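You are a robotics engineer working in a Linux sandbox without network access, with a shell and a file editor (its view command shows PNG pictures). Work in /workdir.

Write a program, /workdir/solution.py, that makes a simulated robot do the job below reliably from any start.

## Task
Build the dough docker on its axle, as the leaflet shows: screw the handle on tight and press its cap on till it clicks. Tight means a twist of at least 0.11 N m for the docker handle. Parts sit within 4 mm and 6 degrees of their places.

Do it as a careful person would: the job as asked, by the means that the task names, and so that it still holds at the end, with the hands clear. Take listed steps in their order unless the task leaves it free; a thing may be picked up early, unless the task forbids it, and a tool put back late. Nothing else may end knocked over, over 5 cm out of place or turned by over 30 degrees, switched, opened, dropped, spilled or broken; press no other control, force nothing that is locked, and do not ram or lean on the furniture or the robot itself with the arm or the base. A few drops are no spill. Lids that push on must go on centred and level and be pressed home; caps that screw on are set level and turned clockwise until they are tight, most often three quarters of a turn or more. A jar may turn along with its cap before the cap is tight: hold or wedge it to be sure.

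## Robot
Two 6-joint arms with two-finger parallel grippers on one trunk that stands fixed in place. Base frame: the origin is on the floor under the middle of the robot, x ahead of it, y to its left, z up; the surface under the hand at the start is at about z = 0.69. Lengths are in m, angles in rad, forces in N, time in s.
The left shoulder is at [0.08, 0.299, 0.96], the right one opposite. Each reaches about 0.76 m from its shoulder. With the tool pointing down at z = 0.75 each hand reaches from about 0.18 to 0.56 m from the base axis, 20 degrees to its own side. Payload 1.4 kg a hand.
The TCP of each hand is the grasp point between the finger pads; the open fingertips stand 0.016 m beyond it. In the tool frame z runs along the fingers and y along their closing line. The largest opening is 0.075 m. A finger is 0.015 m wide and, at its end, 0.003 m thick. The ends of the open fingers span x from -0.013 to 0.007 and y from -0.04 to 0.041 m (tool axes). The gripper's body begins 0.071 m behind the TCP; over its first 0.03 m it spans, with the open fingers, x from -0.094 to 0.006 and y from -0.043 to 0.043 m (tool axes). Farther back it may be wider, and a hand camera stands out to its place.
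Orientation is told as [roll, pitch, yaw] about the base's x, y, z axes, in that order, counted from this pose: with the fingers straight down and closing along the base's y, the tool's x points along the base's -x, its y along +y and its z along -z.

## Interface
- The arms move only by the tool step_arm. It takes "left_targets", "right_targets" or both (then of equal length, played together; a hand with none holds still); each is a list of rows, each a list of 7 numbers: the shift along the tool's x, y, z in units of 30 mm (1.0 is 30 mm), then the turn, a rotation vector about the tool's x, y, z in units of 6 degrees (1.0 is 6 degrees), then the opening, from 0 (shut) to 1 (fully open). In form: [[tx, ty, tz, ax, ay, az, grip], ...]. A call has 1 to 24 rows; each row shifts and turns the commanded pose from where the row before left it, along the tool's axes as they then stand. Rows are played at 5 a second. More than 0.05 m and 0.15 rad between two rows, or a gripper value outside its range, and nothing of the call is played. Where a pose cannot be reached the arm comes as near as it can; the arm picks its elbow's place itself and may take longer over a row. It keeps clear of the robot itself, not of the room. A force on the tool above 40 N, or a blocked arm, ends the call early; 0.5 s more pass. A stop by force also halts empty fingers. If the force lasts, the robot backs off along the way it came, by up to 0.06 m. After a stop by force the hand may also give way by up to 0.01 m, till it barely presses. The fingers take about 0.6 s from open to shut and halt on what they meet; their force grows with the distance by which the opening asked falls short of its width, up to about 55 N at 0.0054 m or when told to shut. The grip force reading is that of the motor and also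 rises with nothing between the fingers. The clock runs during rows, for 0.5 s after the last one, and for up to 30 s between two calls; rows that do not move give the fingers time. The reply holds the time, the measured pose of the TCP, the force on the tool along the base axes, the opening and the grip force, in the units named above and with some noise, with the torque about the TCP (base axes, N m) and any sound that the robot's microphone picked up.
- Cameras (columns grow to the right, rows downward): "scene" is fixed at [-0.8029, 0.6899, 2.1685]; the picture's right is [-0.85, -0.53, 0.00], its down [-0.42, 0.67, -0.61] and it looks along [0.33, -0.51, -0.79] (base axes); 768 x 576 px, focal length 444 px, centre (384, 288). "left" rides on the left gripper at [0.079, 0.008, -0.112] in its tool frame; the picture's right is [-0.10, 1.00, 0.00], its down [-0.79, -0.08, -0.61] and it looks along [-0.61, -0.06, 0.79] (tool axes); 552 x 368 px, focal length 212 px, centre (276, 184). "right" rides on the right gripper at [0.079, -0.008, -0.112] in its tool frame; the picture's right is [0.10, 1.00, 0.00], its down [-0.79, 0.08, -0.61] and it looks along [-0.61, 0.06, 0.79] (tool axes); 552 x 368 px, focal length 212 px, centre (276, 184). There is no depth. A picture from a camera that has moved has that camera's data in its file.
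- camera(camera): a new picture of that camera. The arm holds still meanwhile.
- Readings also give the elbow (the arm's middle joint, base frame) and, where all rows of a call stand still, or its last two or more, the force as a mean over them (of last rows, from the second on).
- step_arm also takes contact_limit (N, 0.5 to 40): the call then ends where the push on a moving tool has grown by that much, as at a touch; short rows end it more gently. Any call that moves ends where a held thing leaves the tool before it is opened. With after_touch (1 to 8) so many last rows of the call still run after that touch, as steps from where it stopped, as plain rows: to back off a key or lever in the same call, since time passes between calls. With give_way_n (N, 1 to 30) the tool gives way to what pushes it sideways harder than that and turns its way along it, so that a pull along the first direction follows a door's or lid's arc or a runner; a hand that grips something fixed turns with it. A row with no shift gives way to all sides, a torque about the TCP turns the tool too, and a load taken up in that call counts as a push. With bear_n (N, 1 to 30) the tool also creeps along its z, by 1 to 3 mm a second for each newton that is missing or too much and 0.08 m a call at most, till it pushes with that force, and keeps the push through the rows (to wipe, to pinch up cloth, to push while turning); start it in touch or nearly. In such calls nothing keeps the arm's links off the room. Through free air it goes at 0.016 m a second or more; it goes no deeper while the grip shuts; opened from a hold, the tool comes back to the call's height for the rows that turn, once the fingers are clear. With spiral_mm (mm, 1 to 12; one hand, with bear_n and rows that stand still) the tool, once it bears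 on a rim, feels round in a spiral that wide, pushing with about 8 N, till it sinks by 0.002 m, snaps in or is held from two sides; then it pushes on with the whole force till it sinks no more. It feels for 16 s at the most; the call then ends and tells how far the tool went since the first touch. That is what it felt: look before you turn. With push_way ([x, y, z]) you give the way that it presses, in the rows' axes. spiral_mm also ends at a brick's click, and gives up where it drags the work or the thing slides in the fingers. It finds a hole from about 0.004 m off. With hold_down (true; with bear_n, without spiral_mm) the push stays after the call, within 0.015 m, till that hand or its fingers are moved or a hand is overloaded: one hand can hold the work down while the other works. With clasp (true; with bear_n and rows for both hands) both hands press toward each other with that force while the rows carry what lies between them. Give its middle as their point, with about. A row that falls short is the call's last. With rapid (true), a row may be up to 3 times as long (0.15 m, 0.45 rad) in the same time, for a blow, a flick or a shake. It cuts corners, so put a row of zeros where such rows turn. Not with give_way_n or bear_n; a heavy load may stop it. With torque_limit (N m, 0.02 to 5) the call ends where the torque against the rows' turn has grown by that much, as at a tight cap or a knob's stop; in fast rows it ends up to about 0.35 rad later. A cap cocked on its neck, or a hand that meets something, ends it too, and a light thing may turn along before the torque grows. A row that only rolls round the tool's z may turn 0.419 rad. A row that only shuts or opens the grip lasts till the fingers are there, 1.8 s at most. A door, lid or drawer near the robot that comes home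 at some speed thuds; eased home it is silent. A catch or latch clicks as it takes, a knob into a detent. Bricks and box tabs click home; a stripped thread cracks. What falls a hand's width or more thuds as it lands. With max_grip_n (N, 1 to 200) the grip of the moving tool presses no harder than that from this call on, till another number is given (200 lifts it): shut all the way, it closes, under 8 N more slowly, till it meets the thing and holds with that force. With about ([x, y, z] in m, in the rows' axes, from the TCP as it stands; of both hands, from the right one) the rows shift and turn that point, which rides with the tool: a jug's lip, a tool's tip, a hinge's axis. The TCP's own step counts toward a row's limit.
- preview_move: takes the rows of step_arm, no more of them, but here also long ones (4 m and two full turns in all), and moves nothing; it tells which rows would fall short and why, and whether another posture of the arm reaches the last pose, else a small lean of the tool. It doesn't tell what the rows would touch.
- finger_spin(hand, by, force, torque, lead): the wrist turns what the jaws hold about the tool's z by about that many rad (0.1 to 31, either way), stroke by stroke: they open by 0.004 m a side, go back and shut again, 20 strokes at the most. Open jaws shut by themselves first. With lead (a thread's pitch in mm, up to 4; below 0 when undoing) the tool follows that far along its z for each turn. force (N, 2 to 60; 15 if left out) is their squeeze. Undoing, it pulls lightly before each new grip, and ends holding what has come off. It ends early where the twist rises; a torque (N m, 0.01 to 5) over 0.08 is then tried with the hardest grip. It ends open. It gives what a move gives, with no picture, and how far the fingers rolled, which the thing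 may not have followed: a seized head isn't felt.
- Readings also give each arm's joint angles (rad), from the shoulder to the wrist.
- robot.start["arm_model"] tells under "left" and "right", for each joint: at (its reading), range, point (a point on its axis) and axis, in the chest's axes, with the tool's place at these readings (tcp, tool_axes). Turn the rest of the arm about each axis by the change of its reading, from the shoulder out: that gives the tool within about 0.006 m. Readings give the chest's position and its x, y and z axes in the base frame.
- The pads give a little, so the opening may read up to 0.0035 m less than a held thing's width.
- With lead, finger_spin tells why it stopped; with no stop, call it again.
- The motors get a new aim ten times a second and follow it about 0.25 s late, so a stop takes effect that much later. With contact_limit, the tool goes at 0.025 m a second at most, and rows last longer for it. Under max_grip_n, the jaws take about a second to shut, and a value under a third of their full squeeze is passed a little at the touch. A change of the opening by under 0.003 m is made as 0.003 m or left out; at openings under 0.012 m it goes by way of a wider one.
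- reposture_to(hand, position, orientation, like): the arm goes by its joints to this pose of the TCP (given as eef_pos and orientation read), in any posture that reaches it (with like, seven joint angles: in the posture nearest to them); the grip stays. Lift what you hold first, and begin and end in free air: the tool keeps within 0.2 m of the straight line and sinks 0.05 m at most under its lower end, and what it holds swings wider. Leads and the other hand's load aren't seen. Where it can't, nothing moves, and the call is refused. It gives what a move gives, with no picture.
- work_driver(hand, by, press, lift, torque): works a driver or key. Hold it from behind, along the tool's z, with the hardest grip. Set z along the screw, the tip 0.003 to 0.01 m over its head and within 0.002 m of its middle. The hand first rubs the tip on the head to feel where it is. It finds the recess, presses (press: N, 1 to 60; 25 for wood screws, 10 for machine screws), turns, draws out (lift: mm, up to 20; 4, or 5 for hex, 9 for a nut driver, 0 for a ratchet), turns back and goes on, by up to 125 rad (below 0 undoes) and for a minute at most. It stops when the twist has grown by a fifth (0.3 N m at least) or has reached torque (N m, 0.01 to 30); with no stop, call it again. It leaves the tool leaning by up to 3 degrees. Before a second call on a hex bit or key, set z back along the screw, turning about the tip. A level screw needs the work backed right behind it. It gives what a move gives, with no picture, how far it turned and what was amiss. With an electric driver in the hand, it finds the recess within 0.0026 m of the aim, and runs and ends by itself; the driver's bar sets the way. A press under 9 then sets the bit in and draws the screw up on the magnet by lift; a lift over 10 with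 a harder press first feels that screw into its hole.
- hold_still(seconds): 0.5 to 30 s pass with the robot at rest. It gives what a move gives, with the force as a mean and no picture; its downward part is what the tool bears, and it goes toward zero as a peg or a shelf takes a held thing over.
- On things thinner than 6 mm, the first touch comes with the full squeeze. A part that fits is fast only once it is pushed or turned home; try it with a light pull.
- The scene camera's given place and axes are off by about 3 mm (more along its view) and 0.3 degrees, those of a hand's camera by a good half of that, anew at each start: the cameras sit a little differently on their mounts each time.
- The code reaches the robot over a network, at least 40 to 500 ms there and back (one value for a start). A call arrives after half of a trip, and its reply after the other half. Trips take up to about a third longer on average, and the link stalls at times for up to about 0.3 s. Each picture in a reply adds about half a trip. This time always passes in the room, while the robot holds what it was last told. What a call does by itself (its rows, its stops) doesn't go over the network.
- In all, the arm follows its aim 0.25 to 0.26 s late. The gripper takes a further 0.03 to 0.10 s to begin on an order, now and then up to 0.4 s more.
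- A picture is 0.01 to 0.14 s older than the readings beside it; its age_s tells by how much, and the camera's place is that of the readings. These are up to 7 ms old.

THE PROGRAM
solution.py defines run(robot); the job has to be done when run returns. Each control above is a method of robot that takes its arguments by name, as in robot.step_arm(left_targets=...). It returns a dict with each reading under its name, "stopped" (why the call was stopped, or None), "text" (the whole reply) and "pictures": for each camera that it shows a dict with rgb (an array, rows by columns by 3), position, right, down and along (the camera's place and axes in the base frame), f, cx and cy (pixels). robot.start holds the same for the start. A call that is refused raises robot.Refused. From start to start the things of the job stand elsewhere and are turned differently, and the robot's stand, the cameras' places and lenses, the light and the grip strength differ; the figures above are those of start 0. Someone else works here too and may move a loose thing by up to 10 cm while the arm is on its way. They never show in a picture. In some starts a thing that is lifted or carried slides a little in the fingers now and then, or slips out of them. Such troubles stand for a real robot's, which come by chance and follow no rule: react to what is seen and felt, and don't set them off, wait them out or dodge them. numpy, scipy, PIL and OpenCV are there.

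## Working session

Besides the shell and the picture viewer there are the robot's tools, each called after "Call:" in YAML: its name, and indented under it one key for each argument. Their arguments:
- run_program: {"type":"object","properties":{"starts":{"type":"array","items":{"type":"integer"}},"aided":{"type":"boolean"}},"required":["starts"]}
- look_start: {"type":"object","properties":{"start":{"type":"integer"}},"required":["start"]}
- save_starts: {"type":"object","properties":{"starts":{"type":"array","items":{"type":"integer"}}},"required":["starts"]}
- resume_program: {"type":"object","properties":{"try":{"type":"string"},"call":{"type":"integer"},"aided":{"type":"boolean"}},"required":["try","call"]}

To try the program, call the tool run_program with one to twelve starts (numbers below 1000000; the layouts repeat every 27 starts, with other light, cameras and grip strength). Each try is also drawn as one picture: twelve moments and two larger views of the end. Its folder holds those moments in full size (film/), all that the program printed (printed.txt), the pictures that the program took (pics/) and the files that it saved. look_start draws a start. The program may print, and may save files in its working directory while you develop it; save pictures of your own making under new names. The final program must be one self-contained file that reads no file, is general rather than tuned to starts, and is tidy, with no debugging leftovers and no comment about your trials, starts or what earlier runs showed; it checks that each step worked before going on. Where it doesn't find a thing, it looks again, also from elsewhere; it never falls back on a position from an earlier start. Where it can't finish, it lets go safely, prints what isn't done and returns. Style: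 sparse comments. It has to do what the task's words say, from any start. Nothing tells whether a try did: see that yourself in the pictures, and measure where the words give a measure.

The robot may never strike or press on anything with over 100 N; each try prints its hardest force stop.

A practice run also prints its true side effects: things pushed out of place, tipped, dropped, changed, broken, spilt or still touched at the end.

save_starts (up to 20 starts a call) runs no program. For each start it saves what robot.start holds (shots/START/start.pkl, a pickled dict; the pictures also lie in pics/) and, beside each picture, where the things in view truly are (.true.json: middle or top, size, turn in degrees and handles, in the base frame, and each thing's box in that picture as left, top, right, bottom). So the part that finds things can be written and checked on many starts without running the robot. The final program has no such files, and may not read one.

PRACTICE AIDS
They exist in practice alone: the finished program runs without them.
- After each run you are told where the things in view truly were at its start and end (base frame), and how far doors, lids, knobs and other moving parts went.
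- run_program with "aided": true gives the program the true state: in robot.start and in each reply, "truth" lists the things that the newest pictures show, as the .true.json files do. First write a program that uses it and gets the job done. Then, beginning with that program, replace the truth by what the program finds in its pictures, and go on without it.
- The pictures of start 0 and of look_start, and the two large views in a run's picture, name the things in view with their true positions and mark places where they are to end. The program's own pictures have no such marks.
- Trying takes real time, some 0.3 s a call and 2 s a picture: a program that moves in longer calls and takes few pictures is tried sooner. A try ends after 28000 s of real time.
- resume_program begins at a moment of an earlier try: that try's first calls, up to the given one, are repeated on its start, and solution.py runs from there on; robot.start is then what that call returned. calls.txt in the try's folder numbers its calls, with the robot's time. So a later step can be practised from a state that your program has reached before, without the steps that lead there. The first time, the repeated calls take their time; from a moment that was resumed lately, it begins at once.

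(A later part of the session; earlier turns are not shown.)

Call:
run_program:
  starts: [1,2,3,4,5,7]
  aided: true

```text
start 1: the program ran to its end; ended at 4490 s after 2167 calls; force stops 0; side effects: none; picture: runs/017_start1/film.png
truly, at the start (base frame, m): end flange middle [0.354, 0.075, 0.706], turned -90.0 degrees; pin wheel middle [0.586, 0.107, 0.706], turned 91.0 degrees; spacer ring middle [0.569, -0.07, 0.706], turned -56.0 degrees; pin wheel middle [0.604, 0.249, 0.706], turned -56.0 degrees; spacer ring middle [0.559, -0.14, 0.706], turned -22.0 degrees; pin wheel middle [0.633, 0.392, 0.706], turned 146.0 degrees; spacer ring middle [0.574, -0.21, 0.706], turned 12.0 degrees; pin wheel middle [0.386, 0.266, 0.706], turned -9.0 degrees; spacer ring middle [0.435, -0.097, 0.706], turned -18.0 degrees; pin wheel middle [0.484, 0.265, 0.706], turned 63.0 degrees; spacer ring middle [0.479, -0.15, 0.706], turned 80.0 degrees; pin wheel middle [0.421, 0.38, 0.706], turned -168.0 degrees; spacer ring middle [0.494, -0.22, 0.706], turned 114.0 degrees; pin wheel middle [0.433, 0.144, 0.706], turned 132.0 degrees; end flange middle [0.354, -0.005, 0.706], turned 148.0 degrees; docker handle middle [0.534, -0.285, 0.737], turned -90.0 degrees
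truly, at the end (base frame, m): pin wheel middle [0.459, 0.04, 0.856], turned 60.0 degrees; pin wheel middle [0.459, 0.04, 0.822], turned -90.0 degrees; pin wheel middle [0.67, 0.391, 0.698], turned 127.0 degrees; pin wheel middle [0.459, 0.04, 0.805], turned -61.0 degrees; pin wheel middle [0.459, 0.04, 0.788], turned 39.0 degrees; pin wheel middle [0.459, 0.04, 0.839], turned 119.0 degrees; pin wheel middle [0.459, 0.04, 0.873], turned 180.0 degrees; end flange middle [0.354, -0.005, 0.706], turned 148.0 degrees; docker handle middle [0.534, -0.285, 0.737], turned -90.0 degrees; handle cap middle [0.41, -0.05, 0.708], turned 178.0 degrees; floured tray middle [0.561, -0.605, 0.707], turned -93.0 degrees; docker axle middle [0.459, 0.04, 0.81], turned -90.0 degrees; long wooden board middle [0.459, 0.04, 0.718], turned -90.0 degrees; docker leaflet middle [0.76, 0.04, 0.823], turned -90.0 degrees

start 2: the program ran to its end; ended at 3438 s after 1994 calls; force stops 0; side effects: dd wheel6 on the floor; picture: runs/017_start2/film.png
truly, at the start (base frame, m): end flange middle [0.354, 0.075, 0.706], turned -90.0 degrees; pin wheel middle [0.399, 0.238, 0.706], turned -7.0 degrees; spacer ring middle [0.569, -0.07, 0.706], turned -56.0 degrees; pin wheel middle [0.572, 0.115, 0.706], turned -24.0 degrees; spacer ring middle [0.559, -0.14, 0.706], turned -22.0 degrees; pin wheel middle [0.376, 0.319, 0.706], turned -63.0 degrees; spacer ring middle [0.574, -0.21, 0.706], turned 12.0 degrees; pin wheel middle [0.552, 0.406, 0.706], turned -74.0 degrees; spacer ring middle [0.516, -0.061, 0.706], turned 167.0 degrees; pin wheel middle [0.484, 0.265, 0.706], turned 63.0 degrees; spacer ring middle [0.479, -0.15, 0.706], turned 80.0 degrees; pin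 wheel middle [0.449, 0.423, 0.706], turned 23.0 degrees; spacer ring middle [0.494, -0.22, 0.706], turned 114.0 degrees; pin wheel middle [0.283, 0.163, 0.706], turned -143.0 degrees; end flange middle [0.354, -0.005, 0.706], turned 148.0 degrees; docker handle middle [0.534, -0.285, 0.737], turned -90.0 degrees
truly, at the end (base frame, m): end flange middle [0.459, 0.039, 0.779], turned -98.0 degrees; pin wheel middle [0.459, 0.04, 0.788], turned -28.0 degrees; pin wheel middle [0.459, 0.04, 0.856], turned -149.0 degrees; spacer ring middle [0.459, 0.04, 0.814], turned -10.0 degrees; pin wheel middle [0.531, -0.022, 0.706], turned -166.0 degrees; spacer ring middle [0.574, -0.21, 0.706], turned 12.0 degrees; pin wheel middle [0.459, 0.04, 0.839], turned -121.0 degrees; spacer ring middle [0.459, 0.039, 0.864], turned 117.0 degrees; pin wheel middle [0.459, 0.039, 0.822], turned 30.0 degrees; spacer ring middle [0.459, 0.039, 0.83], turned 30.0 degrees; pin wheel middle [-0.27, 0.556, 0.004], turned 68.0 degrees; spacer ring middle [0.459, 0.04, 0.847], turned 175.0 degrees; pin wheel middle [0.459, 0.04, 0.805], turned -118.0 degrees; end flange middle [0.354, -0.005, 0.706], turned 148.0 degrees; docker handle middle [0.534, -0.285, 0.737], turned -90.0 degrees; handle cap middle [0.427, -0.101, 0.708], turned -176.0 degrees

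start 3: the program ran to its end; ended at 2508 s after 1300 calls; force stops 0; side effects: dd spacer1 is still touched; picture: runs/017_start3/film.png
truly, at the start (base frame, m): end flange middle [0.354, 0.175, 0.706], turned -90.0 degrees; pin wheel middle [0.594, 0.201, 0.706], turned 29.0 degrees; spacer ring middle [0.569, 0.03, 0.706], turned -56.0 degrees; pin wheel middle [0.621, 0.337, 0.706], turned -3.0 degrees; spacer ring middle [0.559, -0.04, 0.706], turned -22.0 degrees; pin wheel middle [0.473, 0.51, 0.706], turned -71.0 degrees; spacer ring middle [0.574, -0.11, 0.706], turned 12.0 degrees; pin wheel middle [0.501, 0.248, 0.706], turned 39.0 degrees; spacer ring middle [0.493, 0.062, 0.706], turned 125.0 degrees; pin wheel middle [0.484, 0.365, 0.706], turned 63.0 degrees; spacer ring middle [0.479, -0.05, 0.706], turned 80.0 degrees; pin wheel middle [0.348, 0.414, 0.706], turned 39.0 degrees; spacer ring middle [0.494, -0.12, 0.706], turned 114.0 degrees; pin wheel middle [0.383, 0.321, 0.706], turned -69.0 degrees; end flange middle [0.354, 0.095, 0.706], turned 148.0 degrees; docker handle middle [0.534, -0.185, 0.737], turned -90.0 degrees
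truly, at the end (base frame, m): end flange middle [0.459, 0.14, 0.779], turned -113.0 degrees; pin wheel middle [0.46, 0.14, 0.805], turned 2.0 degrees; spacer ring middle [0.44, -0.09, 0.807], turned -102.0 degrees; pin wheel middle [0.459, 0.14, 0.873], turned -81.0 degrees; pin wheel middle [0.459, 0.14, 0.856], turned -152.0 degrees; pin wheel middle [0.46, 0.14, 0.788], turned 4.0 degrees; pin wheel middle [0.459, 0.14, 0.839], turned 0.0 degrees; pin wheel middle [0.377, 0.427, 0.706], turned 11.0 degrees; pin wheel middle [0.46, 0.139, 0.822], turned -120.0 degrees; end flange middle [0.354, 0.095, 0.706], turned 148.0 degrees; docker handle middle [0.534, -0.185, 0.737], turned -90.0 degrees; handle cap middle [0.438, 0.0, 0.708], turned -105.0 degrees; docker axle middle [0.46, 0.14, 0.81], turned -90.0 degrees; long wooden board middle [0.459, 0.14, 0.718], turned -90.0 degrees; docker leaflet middle [0.764, 0.139, 0.823], turned -90.0 degrees

start 4: the program ran to its end; ended at 2348 s after 1277 calls; force stops 0; side effects: none; picture: runs/017_start4/film.png
truly, at the start (base frame, m): end flange middle [0.354, 0.025, 0.706], turned -90.0 degrees; pin wheel middle [0.376, 0.34, 0.706], turned -77.0 degrees; spacer ring middle [0.569, -0.12, 0.706], turned -56.0 degrees; pin wheel middle [0.644, 0.349, 0.706], turned -43.0 degrees; spacer ring middle [0.559, -0.19, 0.706], turned -22.0 degrees; pin wheel middle [0.368, 0.256, 0.706], turned -155.0 degrees; spacer ring middle [0.574, -0.26, 0.706], turned 12.0 degrees; pin wheel middle [0.293, 0.057, 0.706], turned 93.0 degrees; spacer ring middle [0.461, -0.132, 0.706], turned 150.0 degrees; pin wheel middle [0.484, 0.215, 0.706], turned 63.0 degrees; spacer ring middle [0.479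, -0.2, 0.706], turned 80.0 degrees; pin wheel middle [0.322, 0.154, 0.706], turned 64.0 degrees; spacer ring middle [0.494, -0.27, 0.706], turned 114.0 degrees; pin wheel middle [0.574, 0.068, 0.706], turned 17.0 degrees; end flange middle [0.354, -0.055, 0.706], turned 148.0 degrees; docker handle middle [0.534, -0.335, 0.737], turned -90.0 degrees
truly, at the end (base frame, m): end flange middle [0.459, -0.01, 0.779], turned -81.0 degrees; pin wheel middle [0.459, -0.01, 0.822], turned -122.0 degrees; spacer ring middle [0.459, -0.01, 0.814], turned -11.0 degrees; pin wheel middle [0.663, 0.35, 0.701], turned -46.0 degrees; spacer ring middle [0.459, -0.01, 0.847], turned -3.0 degrees; pin wheel middle [0.538, -0.127, 0.706], turned -174.0 degrees; spacer ring middle [0.574, -0.26, 0.706], turned 12.0 degrees; pin wheel middle [0.459, -0.01, 0.839], turned 73.0 degrees; pin wheel middle [0.459, -0.01, 0.805], turned 29.0 degrees; spacer ring middle [0.459, -0.01, 0.83], turned 84.0 degrees; spacer ring middle [0.494, -0.27, 0.706], turned 114.0 degrees; pin wheel middle [0.459, -0.01, 0.788], turned 0.0 degrees; end flange middle [0.354, -0.055, 0.706], turned 148.0 degrees; docker handle middle [0.534, -0.335, 0.737], turned -90.0 degrees; handle cap middle [0.377, -0.152, 0.708], turned -15.0 degrees; docker axle middle [0.459, -0.01, 0.81], turned -90.0 degrees

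start 5: the program ran to its end; ended at 1885 s after 952 calls; force stops 0; side effects: none; picture: runs/017_start5/film.png
truly, at the start (base frame, m): end flange middle [0.304, 0.175, 0.706], turned -90.0 degrees; pin wheel middle [0.564, 0.284, 0.706], turned 18.0 degrees; spacer ring middle [0.519, 0.03, 0.706], turned -56.0 degrees; pin wheel middle [0.553, 0.4, 0.706], turned -122.0 degrees; spacer ring middle [0.509, -0.04, 0.706], turned -22.0 degrees; pin wheel middle [0.406, 0.462, 0.706], turned -53.0 degrees; spacer ring middle [0.524, -0.11, 0.706], turned 12.0 degrees; pin wheel middle [0.424, 0.236, 0.706], turned 5.0 degrees; spacer ring middle [0.373, 0.028, 0.706], turned 30.0 degrees; pin wheel middle [0.356, 0.367, 0.706], turned -155.0 degrees; spacer ring middle [0.429, -0.05, 0.706], turned 80.0 degrees; pin wheel middle [0.463, 0.552, 0.706], turned -168.0 degrees; spacer ring middle [0.444, -0.12, 0.706], turned 114.0 degrees; pin wheel middle [0.316, 0.253, 0.706], turned 74.0 degrees; end flange middle [0.304, 0.095, 0.706], turned 148.0 degrees; docker handle middle [0.484, -0.185, 0.737], turned -90.0 degrees
truly, at the end (base frame, m): pin wheel middle [0.409, 0.14, 0.856], turned -61.0 degrees; pin wheel middle [0.409, 0.14, 0.822], turned -178.0 degrees; pin wheel middle [0.409, 0.14, 0.839], turned -121.0 degrees; spacer ring middle [0.524, -0.11, 0.706], turned 12.0 degrees; pin wheel middle [0.41, 0.14, 0.788], turned -7.0 degrees; pin wheel middle [0.41, 0.139, 0.805], turned 151.0 degrees; pin wheel middle [0.456, 0.542, 0.706], turned -159.0 degrees; docker handle middle [0.484, -0.185, 0.737], turned -90.0 degrees; handle cap middle [0.476, 0.165, 0.708], turned 39.0 degrees; docker axle middle [0.409,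 0.14, 0.81], turned -90.0 degrees; long wooden board middle [0.409, 0.14, 0.718], turned -90.0 degrees; docker leaflet middle [0.722, 0.118, 0.823], turned -90.0 degrees; floured tray middle [0.515, -0.529, 0.707], turned -88.0 degrees

start 7: the program ran to its end; ended at 2542 s after 1330 calls; force stops 0; side effects: none; picture: runs/017_start7/film.png
truly, at the start (base frame, m): end flange middle [0.354, 0.075, 0.706], turned -90.0 degrees; pin wheel middle [0.573, 0.093, 0.706], turned 40.0 degrees; spacer ring middle [0.569, -0.07, 0.706], turned -56.0 degrees; pin wheel middle [0.455, 0.143, 0.706], turned -145.0 degrees; spacer ring middle [0.559, -0.14, 0.706], turned -22.0 degrees; pin wheel middle [0.364, 0.193, 0.706], turned -3.0 degrees; spacer ring middle [0.574, -0.21, 0.706], turned 12.0 degrees; pin wheel middle [0.56, 0.377, 0.706], turned 159.0 degrees; spacer ring middle [0.538, -0.02, 0.706], turned 17.0 degrees; pin wheel middle [0.478, 0.233, 0.706], turned -24.0 degrees; spacer ring middle [0.479, -0.15, 0.706], turned 80.0 degrees; pin wheel middle [0.326, 0.288, 0.706], turned 90.0 degrees; spacer ring middle [0.494, -0.22, 0.706], turned 114.0 degrees; pin wheel middle [0.425, 0.381, 0.706], turned 108.0 degrees; end flange middle [0.354, -0.005, 0.706], turned 148.0 degrees; docker handle middle [0.534, -0.285, 0.737], turned -90.0 degrees
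truly, at the end (base frame, m): end flange middle [0.46, 0.039, 0.779], turned -100.0 degrees; pin wheel middle [0.459, 0.039, 0.805], turned 42.0 degrees; pin wheel middle [0.46, 0.039, 0.788], turned -153.0 degrees; spacer ring middle [0.46, 0.039, 0.83], turned -1.0 degrees; spacer ring middle [0.46, 0.039, 0.864], turned -38.0 degrees; pin wheel middle [0.46, 0.039, 0.839], turned 90.0 degrees; pin wheel middle [0.46, 0.04, 0.856], turned -78.0 degrees; pin wheel middle [0.573, -0.016, 0.706], turned -135.0 degrees; spacer ring middle [0.46, 0.04, 0.847], turned -173.0 degrees; pin wheel middle [0.46, 0.039, 0.822], turned 48.0 degrees; end flange middle [0.354, -0.005, 0.706], turned 148.0 degrees; docker handle middle [0.534, -0.285, 0.737], turned -90.0 degrees; handle cap middle [0.488, -0.056, 0.708], turned 135.0 degrees; docker axle middle [0.46, 0.04, 0.81], turned -90.0 degrees; long wooden board middle [0.459, 0.04, 0.718], turned -90.0 degrees; docker leaflet middle [0.771, 0.058, 0.823], turned -90.0 degrees
```

```bash
cd /workdir/runs; for s in 1 2 3 4 5 7; do echo "== $s"; grep -E "TROUBLE|DROPPED|Traceback|Error|STOP|heard|reach" 017_start$s/notes.txt | cut -c1-70 | tr '\n' ';' | sed 's/TROUBLE//g; s/TEXT step_arm//g' | cut -c1-1500; echo; head -c 200 017_start$s/printed.txt | head -2; done
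```

```text
== 1
[157] STOP step_arm stopped in row 2 (left hand): the held thing left ;[157]  the wheel was not gripped well;[213]  the wheel was not gripped well;[571]  the spacer is not where it was;[734]  right hand out of reach, approached as far as the ;[735]  the spacer was not gripped well;[918] STOP step_arm stopped in row 4 (left hand): the arm was blocked ;[932]  the wheel was not gripped well;[1158] STOP step_arm stopped in row 1 (left hand): the arm was blocked;[1183]  the wheel was not gripped well;[1219] STOP step_arm stopped in row 4 (left hand): the arm was blocked;[1265]  the wheel was not gripped well;[1270]  the wheel is not where it was;[1274]  the wheel is not where it was;[1546]  the hand falls short;[1693]  no wheel was found;[1761]  no wheel was found;[1831]  no wheel was found;[1900]  no wheel was found;[1967]  no wheel was found;[2034]  no wheel was found;[2100]  no wheel was found;[2167]  no wheel was found;

Not done: no wheel was found.
                                                                                                                                                                          == 2
[109]  heard: thud;[177]  the wheel was not gripped well;[285]  the spacer was not gripped well;[560] STOP step_arm stopped in row 1 (right hand): the held thing left;[560]  the spacer was not gripped well;[947]  heard: thud;[972]  the wheel is not on the axle;[1035]  the wheel was not gripped well;[1260]  the wheel was not gripped well;[1332]  the wheel was not gripped well;[1338]  the wheel is not where it was;[1495]  the wheel does not go on;[1562] STOP step_arm stopped in row 22 (left hand): the held thing lef;[1562]  heard: thud | stopped in row 22 (left hand): the ;[1562]  the wheel slipped out of the fingers;[1563]  heard: thud,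 thud;[1668] STOP step_arm stopped in row 6 (left hand): the held thing left;[1668] DROPPED the wheel slipped out of the fingers [0.4763 0.0352 0.9;[1676]  the wheel is not on the axle;[1842]  the spacer is not where it was;[1859]  the spacer is not where it was;[1994]  a wheel cannot be reached;[1994]  a wheel cannot be reached;[1994]  a wheel cannot be reached;[1994]  a wheel cannot be reached;[1994]  a wheel cannot be reached;[1994]  a wheel cannot be reached;[1994]  a wheel cannot be reached;[1994]  a wheel cannot be reached;

Not done: a wheel cannot be reached.
                                                                                                                                                                   == 3
[96]  heard: thud;[115]  the wheel is not where it was;[242]  the wheel is not where it was;[356]  the spacer was not gripped well;[587] STOP step_arm stopped in row 8 (left hand): the held thing left ;[587]  the spacer slipped out of the fingers;[907]  the wheel was not gripped well;[935]  the wheel was not gripped well;[1147]  the wheel is not where it was;[1286]  a place is out of reach;[1288] STOP step_arm stopped in row 17 (left hand): the arm was blocke;[1288]  the arm was stopped;[1290] STOP step_arm stopped in row 16 (left hand): the arm was blocke;[1290]  the arm was stopped;[1292] STOP step_arm stopped in row 16 (left hand): the arm was blocke;[1292]  the arm was stopped;[1294] STOP step_arm stopped in row 16 (left hand): the arm was blocke;[1294]  the arm was stopped;[1296] STOP step_arm stopped in row 16 (left hand): the arm was blocke;[1296]  the arm was stopped;[1298] STOP step_arm stopped in row 16 (left hand): the arm was blocke;[1298]  the arm was stopped;[1300] STOP step_arm stopped in row 16 (left hand): the arm was blocke;[1300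]  the arm was stopped;

Not done: the arm was stopped.
                                                                                                                                                                         == 4
[115]  heard: thud;[345]  the wheel was not gripped well;[380]  the wheel was not gripped well;[529]  the spacer is not where it was;[643]  the wheel was not gripped well;[717]  the wheel is not on the axle;[738]  the wheel is not where it was;[798]  the wheel was not gripped well;[986]  the wheel is not where it was;[992]  the wheel is not where it was;[1038]  the wheel was not gripped well;[1042]  the wheel is not where it was;[1047]  the wheel is not where it was;[1085] STOP step_arm stopped in row 2 (left hand): the held thing left;[1085]  the wheel was not gripped well;[1089]  the wheel is not where it was;[1277]  a wheel cannot be reached;[1277]  a wheel cannot be reached;[1277]  a wheel cannot be reached;[1277]  a wheel cannot be reached;[1277]  a wheel cannot be reached;[1277]  a wheel cannot be reached;[1277]  a wheel cannot be reached;[1277]  a wheel cannot be reached;

Not done: a wheel cannot be reached.
                                                                                                                                                                   == 5
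[113]  the wheel is not where it was;[240] STOP step_arm stopped in row 2 (left hand): the held thing left ;[240]  the wheel was not gripped well;[304]  the wheel was not gripped well;[558]  the wheel is not where it was;[614]  the wheel was not gripped well;[952]  the wheel is not where it was;[952]  a wheel cannot be reached;[952]  a wheel cannot be reached;[952]  a wheel cannot be reached;[952]  a wheel cannot be reached;[952]  a wheel cannot be reached;[952]  a wheel cannot be reached;[952]  a wheel cannot be reached;

Not done: a wheel cannot be reached.
                                                                                                                                                                   == 7
[220]  the spacer was not gripped well;[530] STOP step_arm stopped in row 4 (left hand): the held thing left ;[530]  the wheel slipped out of the fingers;[572]  the wheel was not gripped well;[612]  the wheel was not gripped well;[678]  the wheel is not on the axle;[744]  the wheel was not gripped well;[1097]  the wheel is not where it was;[1330]  a wheel cannot be reached;[1330]  a wheel cannot be reached;[1330]  a wheel cannot be reached;[1330]  a wheel cannot be reached;[1330]  a wheel cannot be reached;[1330]  a wheel cannot be reached;[1330]  a wheel cannot be reached;[1330]  a wheel cannot be reached;

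Not done: a wheel cannot be reached.
                                                                                                                                                                   
```

```bash
cd /workdir/runs; grep -v -E "solid|look |   new|down|target" 017_start5/notes.txt | sed -n 23,110p | cut -c1-190
```

```text
[36] handle 8 [ 0.4822 -0.1838  0.737 ] -0.0122 TRUE handle d=[-1.8  1.2  0. ] yaw -90.0 tilt 0
[36] plan flange [0.2981 0.1778 0.7065] 0.023 ('left', -0.7941, 0.38)
[47] land 1.4/13.9/0.2/1.0 1.3/11.4/0.6/1.0 0.9/8.0/0.3/0.8 0.8/6.9/2.2/7.1 0.7/6.6/4.9/11.9 eased 0.6/7.0/9.6
[48] touch -0.9013
[48]   left -0.0787
[48] landed True [ 1.4212 -1.338   0.6793] [-3.1  0.3  9.6] TRUE flange d=[-6.6  3.2  0.3] yaw -90.0 tilt 0
[53] land 3.9/9.8/2.9/0.9 1.9/6.5/2.7/5.5 2.2/6.1/5.3/10.6 eased 2.4/6.7/6.2
[53] landed True [ 1.8489 -1.5195  0.7193] [-3.2  0.8  6.2] TRUE flange d=[-6.6  3.2  0.3] yaw -90.0 tilt 0
[60] land 1.3/8.2/-0.0/1.6 0.5/6.7/1.5/5.2 0.5/6.4/4.1/9.1 eased 0.5/6.8/6.2
[60] landed True [-0.3785  0.3808  0.7539] [-3.4 -0.4  6.2] TRUE flange d=[-6.6  3.2  0.3] yaw -90.0 tilt 0
[61] shut 0.0385 [ 0.6575 -0.0972  1.0136] [-0.5  0.7  1.5]
[63]    held 0.6727 [ 1.175  -0.2663 -0.    ] 0.0 0.2618 w 0.0385 TRUE flange d=[-5.6  2.5  1.8] yaw -90.0 tilt 1
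[66]    held 0.837 [-0.5332  0.4658  0.    ] 0.0 0.2618 w 0.0382 TRUE flange d=[-5.5  4.9  1.5] yaw -87.0 tilt 3
[68]    held 0.7862 [-0.6547 -0.5046 -0.    ] 0.0 0.2618 w 0.0382 TRUE flange d=[-6.   5.9  1.8] yaw -87.0 tilt 4
[69] hover 0.1342 (0, 0.011) [0.4043 0.144  0.919 ]
[74] gauge 0.6/11.4/0.2/0.5 0.7/10.7/2.5/3.3 0.9/10.3/5.1/3.4 2.1/9.7/7.5/4.2 eased 2.8/10.4/1.9
[74] gauged 1.3771
[77]    held 0.738 [ 2.3768 -0.0289  0.    ] 0.0 0.2618 w 0.0378 TRUE flange d=[-4.5  3.1  0.8] yaw -85.0 tilt 3
[79]    held 0.7381 [-0.0085  0.1014  0.    ] 0.0 0.2618 w 0.0378 TRUE flange d=[-4.4  3.5  1.3] yaw -85.0 tilt 2
[80] hover 0.4963 (0, 0) [0.4038 0.1439 0.919 ]
[87] mate 0.2/15.0/1.7/-0.6 0.6/12.0/1.8/-0.1 1.0/8.3/1.0/-0.8 1.6/7.9/3.7/-0.2 0.8/2.2/1.0/0.1 2.5/3.5/5.3/-0.3 2.0/-0.6/4.2/0.3
[88] lower 0.857 [ 1.565  -0.2168  5.5382] [-1.  -0.3  1.2]
[91] stacked flange 0.5776 [ 0.4477 -0.3045] TRUE flange d=[-5.2  3.9  0. ] yaw -80.0 tilt 0
[91] plan wheel [0.4176 0.2403 0.7066] 0.0211 ('left', -1.2025, 0.38)
[110] land 2.7/22.2/-0.4/0.8 5.1/18.2/-1.3/0.9 4.7/16.2/-0.3/1.8 3.4/15.9/2.3/4.9 2.5/15.3/4.7/7.1 eased 2.5/15.7/6.0
[113] TROUBLE the wheel is not where it was
[116] plan wheel [0.4265 0.2422 0.7066] 0.0217 ('left', -0.6762, 0.38)
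[127] land 1.5/22.6/-0.5/1.4 1.8/19.2/-1.0/0.7 0.2/16.6/-0.5/0.3 0.7/16.2/2.0/2.9 3.4/15.8/4.7/5.0 eased 5.4/16.5/0.9
[130] touch -0.7703
[130]   left -0.3704
[130] landed False [-0.2876  1.6315  9.9442] [ 1.1 -0.7 -1.1] TRUE wheel d=[-7.   4.   0.3] yaw 5.0 tilt 0
[139] land 0.6/14.4/2.7/1.0 0.7/10.4/1.6/1.3 5.6/10.1/4.4/2.2 5.5/9.4/6.6/3.2 7.8/9.4/9.6/5.7 eased 8.2/9.9/4.7
[139] landed True [ 7.9575 -1.9417  3.9166] [-1.6 -0.9  4.7] TRUE wheel d=[-11.    4.    0.3] yaw 7.0 tilt 0
[146] land 0.7/14.1/2.7/0.6 2.3/12.1/3.7/0.9 2.7/9.4/4.0/2.1 4.6/8.9/6.5/3.6 eased 5.4/9.5/0.9
[146] landed True [ 5.2893 -1.1004  3.5362] [-1.2  0.9  0.9] TRUE wheel d=[-12.    4.   -0.7] yaw 6.0 tilt 1
[156] land 0.9/15.1/3.3/0.3 0.6/12.1/3.3/1.7 1.3/9.6/3.8/1.9 3.2/9.2/6.5/2.7 5.9/8.8/9.1/6.3 eased 6.4/9.5/3.4
[157] shut 0.0324 [ 8.2397 -1.2081  4.3146] [-0.9  0.   1.9]
[159]    held 0.4685 [ 3.9599 -0.7507 -0.    ] 0.0 0.2685 w 0.0326 TRUE wheel d=[-6.8  5.1  1.6] yaw 6.0 tilt 1
[162]    held 0.6097 [-0.0619 -0.154   0.    ] 0.0 0.2578 w 0.0324 TRUE wheel d=[-5.3  5.2  0.7] yaw -1.0 tilt 0
[164]    held 0.6002 [-0.0934 -0.0035  0.    ] 0.0 0.2616 w 0.0324 TRUE wheel d=[-5.8  5.   2.1] yaw -1.0 tilt 0
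[165] hover 0.9363 (0, 0) [0.4036 0.1441 0.9189]
[171] mate 1.1/12.4/-1.0/0.2 0.9/12.2/1.7/-0.3 1.2/7.2/-0.3/-1.2 1.2/2.3/-2.2/-1.4 1.0/2.2/0.7/-0.5 1.5/-2.8/-1.3/-0.7
[172] lower 0.857 [-0.4768  0.3197  0.9572] [-0.2  0.   1.2]
[175] stacked wheel 0.4483 [ 1.6363 -2.0021] TRUE wheel d=[-5.4  4.1  0. ] yaw -6.0 tilt 0
[175] plan spacer [0.3678 0.0304 0.7061] 0.029 ('left', -0.7194, 0.38)
[185] land 0.2/12.9/-0.7/0.2 0.9/11.5/0.9/1.2 1.4/8.8/1.2/2.3 0.4/8.7/4.1/4.1 eased 0.9/9.2/0.4
[186] touch 0.5979
[186]   left 0.2247
[186] landed True [ 1.3998 -0.6429  0.6182] [-1.6  1.   0.4] TRUE ring d=[-6.3  2.7  0.3] yaw 30.0 tilt 0
[187] shut 0.0239 [ 1.5334 -0.7941  0.6898] [-1.2  0.8  0.3]
[189]    held 0.6315 [ 1.9027 -0.7365 -0.    ] 0.0 0.2618 w 0.0239 TRUE ring d=[-4.4  1.9  0.8] yaw 30.0 tilt 1
[191]    held 0.633 [-0.2538  0.0302 -0.    ] 0.0 0.2618 w 0.0239 TRUE ring d=[-4.6  5.   0. ] yaw 27.0 tilt 0
[193]    held 0.7032 [-0.2311  0.0365  0.    ] 0.0 0.2618 w 0.0239 TRUE ring d=[-4.9  4.5  1.3] yaw 27.0 tilt 1
[194] hover 0.92 (0, 0) [0.4037 0.1436 0.919 ]
[200] mate 0.4/13.1/-0.3/1.3 0.9/9.7/-0.6/-0.1 1.5/6.6/-0.8/0.9 1.6/3.2/-1.1/0.1 0.7/1.0/-0.4/-0.1 0.8/-0.6/1.0/-1.5
[201] lower 0.857 [-1.1802  0.0325  1.9603] [-0.5  0.8  0.6]
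[204] stacked spacer 1.0 TRUE ring d=[-6.3  3.6 -0.5] yaw 30.0 tilt 0
[204] plan wheel [0.3085 0.2564 0.7068] 0.064 ('left', -1.0583, 0.38)
[214] land 4.7/23.8/0.7/0.9 1.0/20.0/-0.0/0.3 6.9/19.2/2.1/0.8 4.9/16.5/2.5/4.6 8.9/16.1/5.0/9.0 eased 9.2/16.5/5.5
[217] touch -0.6988
[217]   left -0.447
[217] landed False [ 7.2037 -0.2693 13.321 ] [ 0.8 -1.3 -1.6] TRUE wheel d=[-7.9  2.1  0.3] yaw 73.0 tilt 0
[223] land 5.8/15.1/2.8/3.2 5.5/13.8/4.5/10.7 6.3/13.5/7.2/13.3 eased 6.1/13.8/8.4
[223] landed True [ 6.1007 -0.7215  7.8166] [-2.1  1.4  8.4] TRUE wheel d=[-7.9  3.1 -0.7] yaw 73.0 tilt 1
[228] land 5.8/14.4/3.0/3.4 5.7/13.4/4.9/11.4 6.6/12.7/7.2/12.6 eased 6.7/13.3/9.3
[228] landed True [ 6.4002 -1.8823  7.2751] [-1.   0.3  9.3] TRUE wheel d=[-8.9  4.1 -0.7] yaw 73.0 tilt 1
[239] land 0.3/13.6/1.8/4.3 0.1/12.7/3.9/8.7 eased 0.1/13.0/7.0
[240] STOP step_arm stopped in row 2 (left hand): the held thing left the tool; the commanded pose is now the measured one
[240] TEXT step_arm stopped in row 2 (left hand): the held thing left the tool; the commanded pose is now the measured one
[240] shut 0.0 [ 3.7144 -0.4688  8.7152] [-0.7 -0.6  1.3]
[240] TROUBLE the wheel was not gripped well
[242] plan wheel [0.5575 0.2892 0.7064] 0.0596 ('left', 0.0556, 0.38)
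[259] land 1.9/24.5/1.1/-0.4 1.3/19.1/-1.3/0.2 1.7/17.3/-0.1/0.5 0.7/16.2/1.9/1.9 4.9/15.9/4.6/3.3 5.0/15.0/6.7/4.6 eased 5.1/15.5/5.0
[262] touch -3.4962
[262]   left -1.2365
[262] landed False [-1.6916  1.1735 10.4345] [ 1.1  0.2 -0.7] TRUE wheel d=[-5.8  5.9 -0.7] yaw 18.0 tilt 0
[275] land 1.5/12.5/0.6/1.0 3.2/11.4/2.5/0.3 3.0/10.7/4.8/2.9 6.9/10.8/7.9/4.1 eased 9.2/11.5/2.3
[275] landed True [9.1607 0.2778 5.5263] [-3.4 -0.4  2.3] TRUE wheel d=[-11.8   5.9  -0.7] yaw 19.0 tilt 0
[292] land 1.3/17.3/4.1/0.4 3.8/18.9/8.6/1.2 4.3/19.0/11.7/0.8 5.5/15.1/10.8/0.3 6.0/13.2/11.9/1.2 4.9/10.6/12.4/0.6 5.4/7.9/12.7/2.1 7.2/7.8/15.6/1.5 eased 7.3/8.5/1.1
[292] landed True [7.2971 0.3673 2.5328] [-0.8 -1.3  1.1] TRUE wheel d=[ 2.2  4.9 -1.7] yaw 11.0 tilt 3
[303] land 0.7/14.6/2.3/-0.6 1.1/14.3/4.9/0.8 0.8/14.4/8.0/0.2 2.8/13.9/10.5/0.8 4.2/12.5/12.1/1.2 3.2/9.3/12.0/1.3 2.8/7.3/13.0/2.1 4.0/6.8/15.5/2.8 eased 4.3/7.9/2.0
[304] shut 0.0 [3.9073 0.6833 1.8689] [ 0.3  0.2 -0.7]
[304] TROUBLE the wheel was not gripped well
[307] plan wheel [0.3476 0.3716 0.7065] 0.0434 ('left', 0.1929, 0.38)
[317] land 0.6/22.1/0.5/1.1 3.9/20.4/1.9/1.6 1.7/17.5/2.0/1.1 3.6/16.9/4.4/5.6 eased 3.7/17.2/4.4
[320] touch 0.054
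[320]   left 0.0318
[320] landed False [ 3.3125  0.2421 11.4891] [ 1.8  0.  -0.8] TRUE wheel d=[-9.3  5.1  0.6] yaw -155.0 tilt 0
```

```bash
cd /workdir; ls; ls dev runs | head -80; wc -l dev/*.py; cat dev/mk.sh
```

```text
__pycache__
dev
pics
runs
shots
solution.py
start0
dev:
core.py
crops.py
e1.py
e2.py
e3.py
e4.py
harness.py
job.py
job_v1.py
lib0.py
map.py
mk.sh
mont.py
pics.py
rec.py
replay.py
room.py
solid.py
vis.py
vis0.py
vis1.py
x1.py
x1b.py
x2.py
x3.py

runs:
003_start0
004_start0
005_start0
005_start1
005_start3
006_start0
007_start0
008_start0
009_start1
010_start27
011_start27
012_start27
013_start27
014_start1
015_start0
015_start1
016_start1
016_start2
016_start3
016_start4
017_start1
017_start2
017_start3
017_start4
017_start5
017_start7
   345 dev/core.py
    17 dev/crops.py
    21 dev/e1.py
    28 dev/e2.py
    43 dev/e3.py
    29 dev/e4.py
    47 dev/harness.py
   661 dev/job.py
   603 dev/job_v1.py
    68 dev/lib0.py
   213 dev/map.py
    17 dev/mont.py
    15 dev/pics.py
    30 dev/rec.py
    34 dev/replay.py
   124 dev/room.py
   114 dev/solid.py
   240 dev/vis.py
    95 dev/vis0.py
   201 dev/vis1.py
   132 dev/x1.py
   117 dev/x1b.py
    25 dev/x2.py
    95 dev/x3.py
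  3314 total
#!/bin/bash
cd /workdir/dev; cat core.py map.py vis.py solid.py room.py rec.py "$@" > ../solution.py; python3 -m py_compile ../solution.py
```

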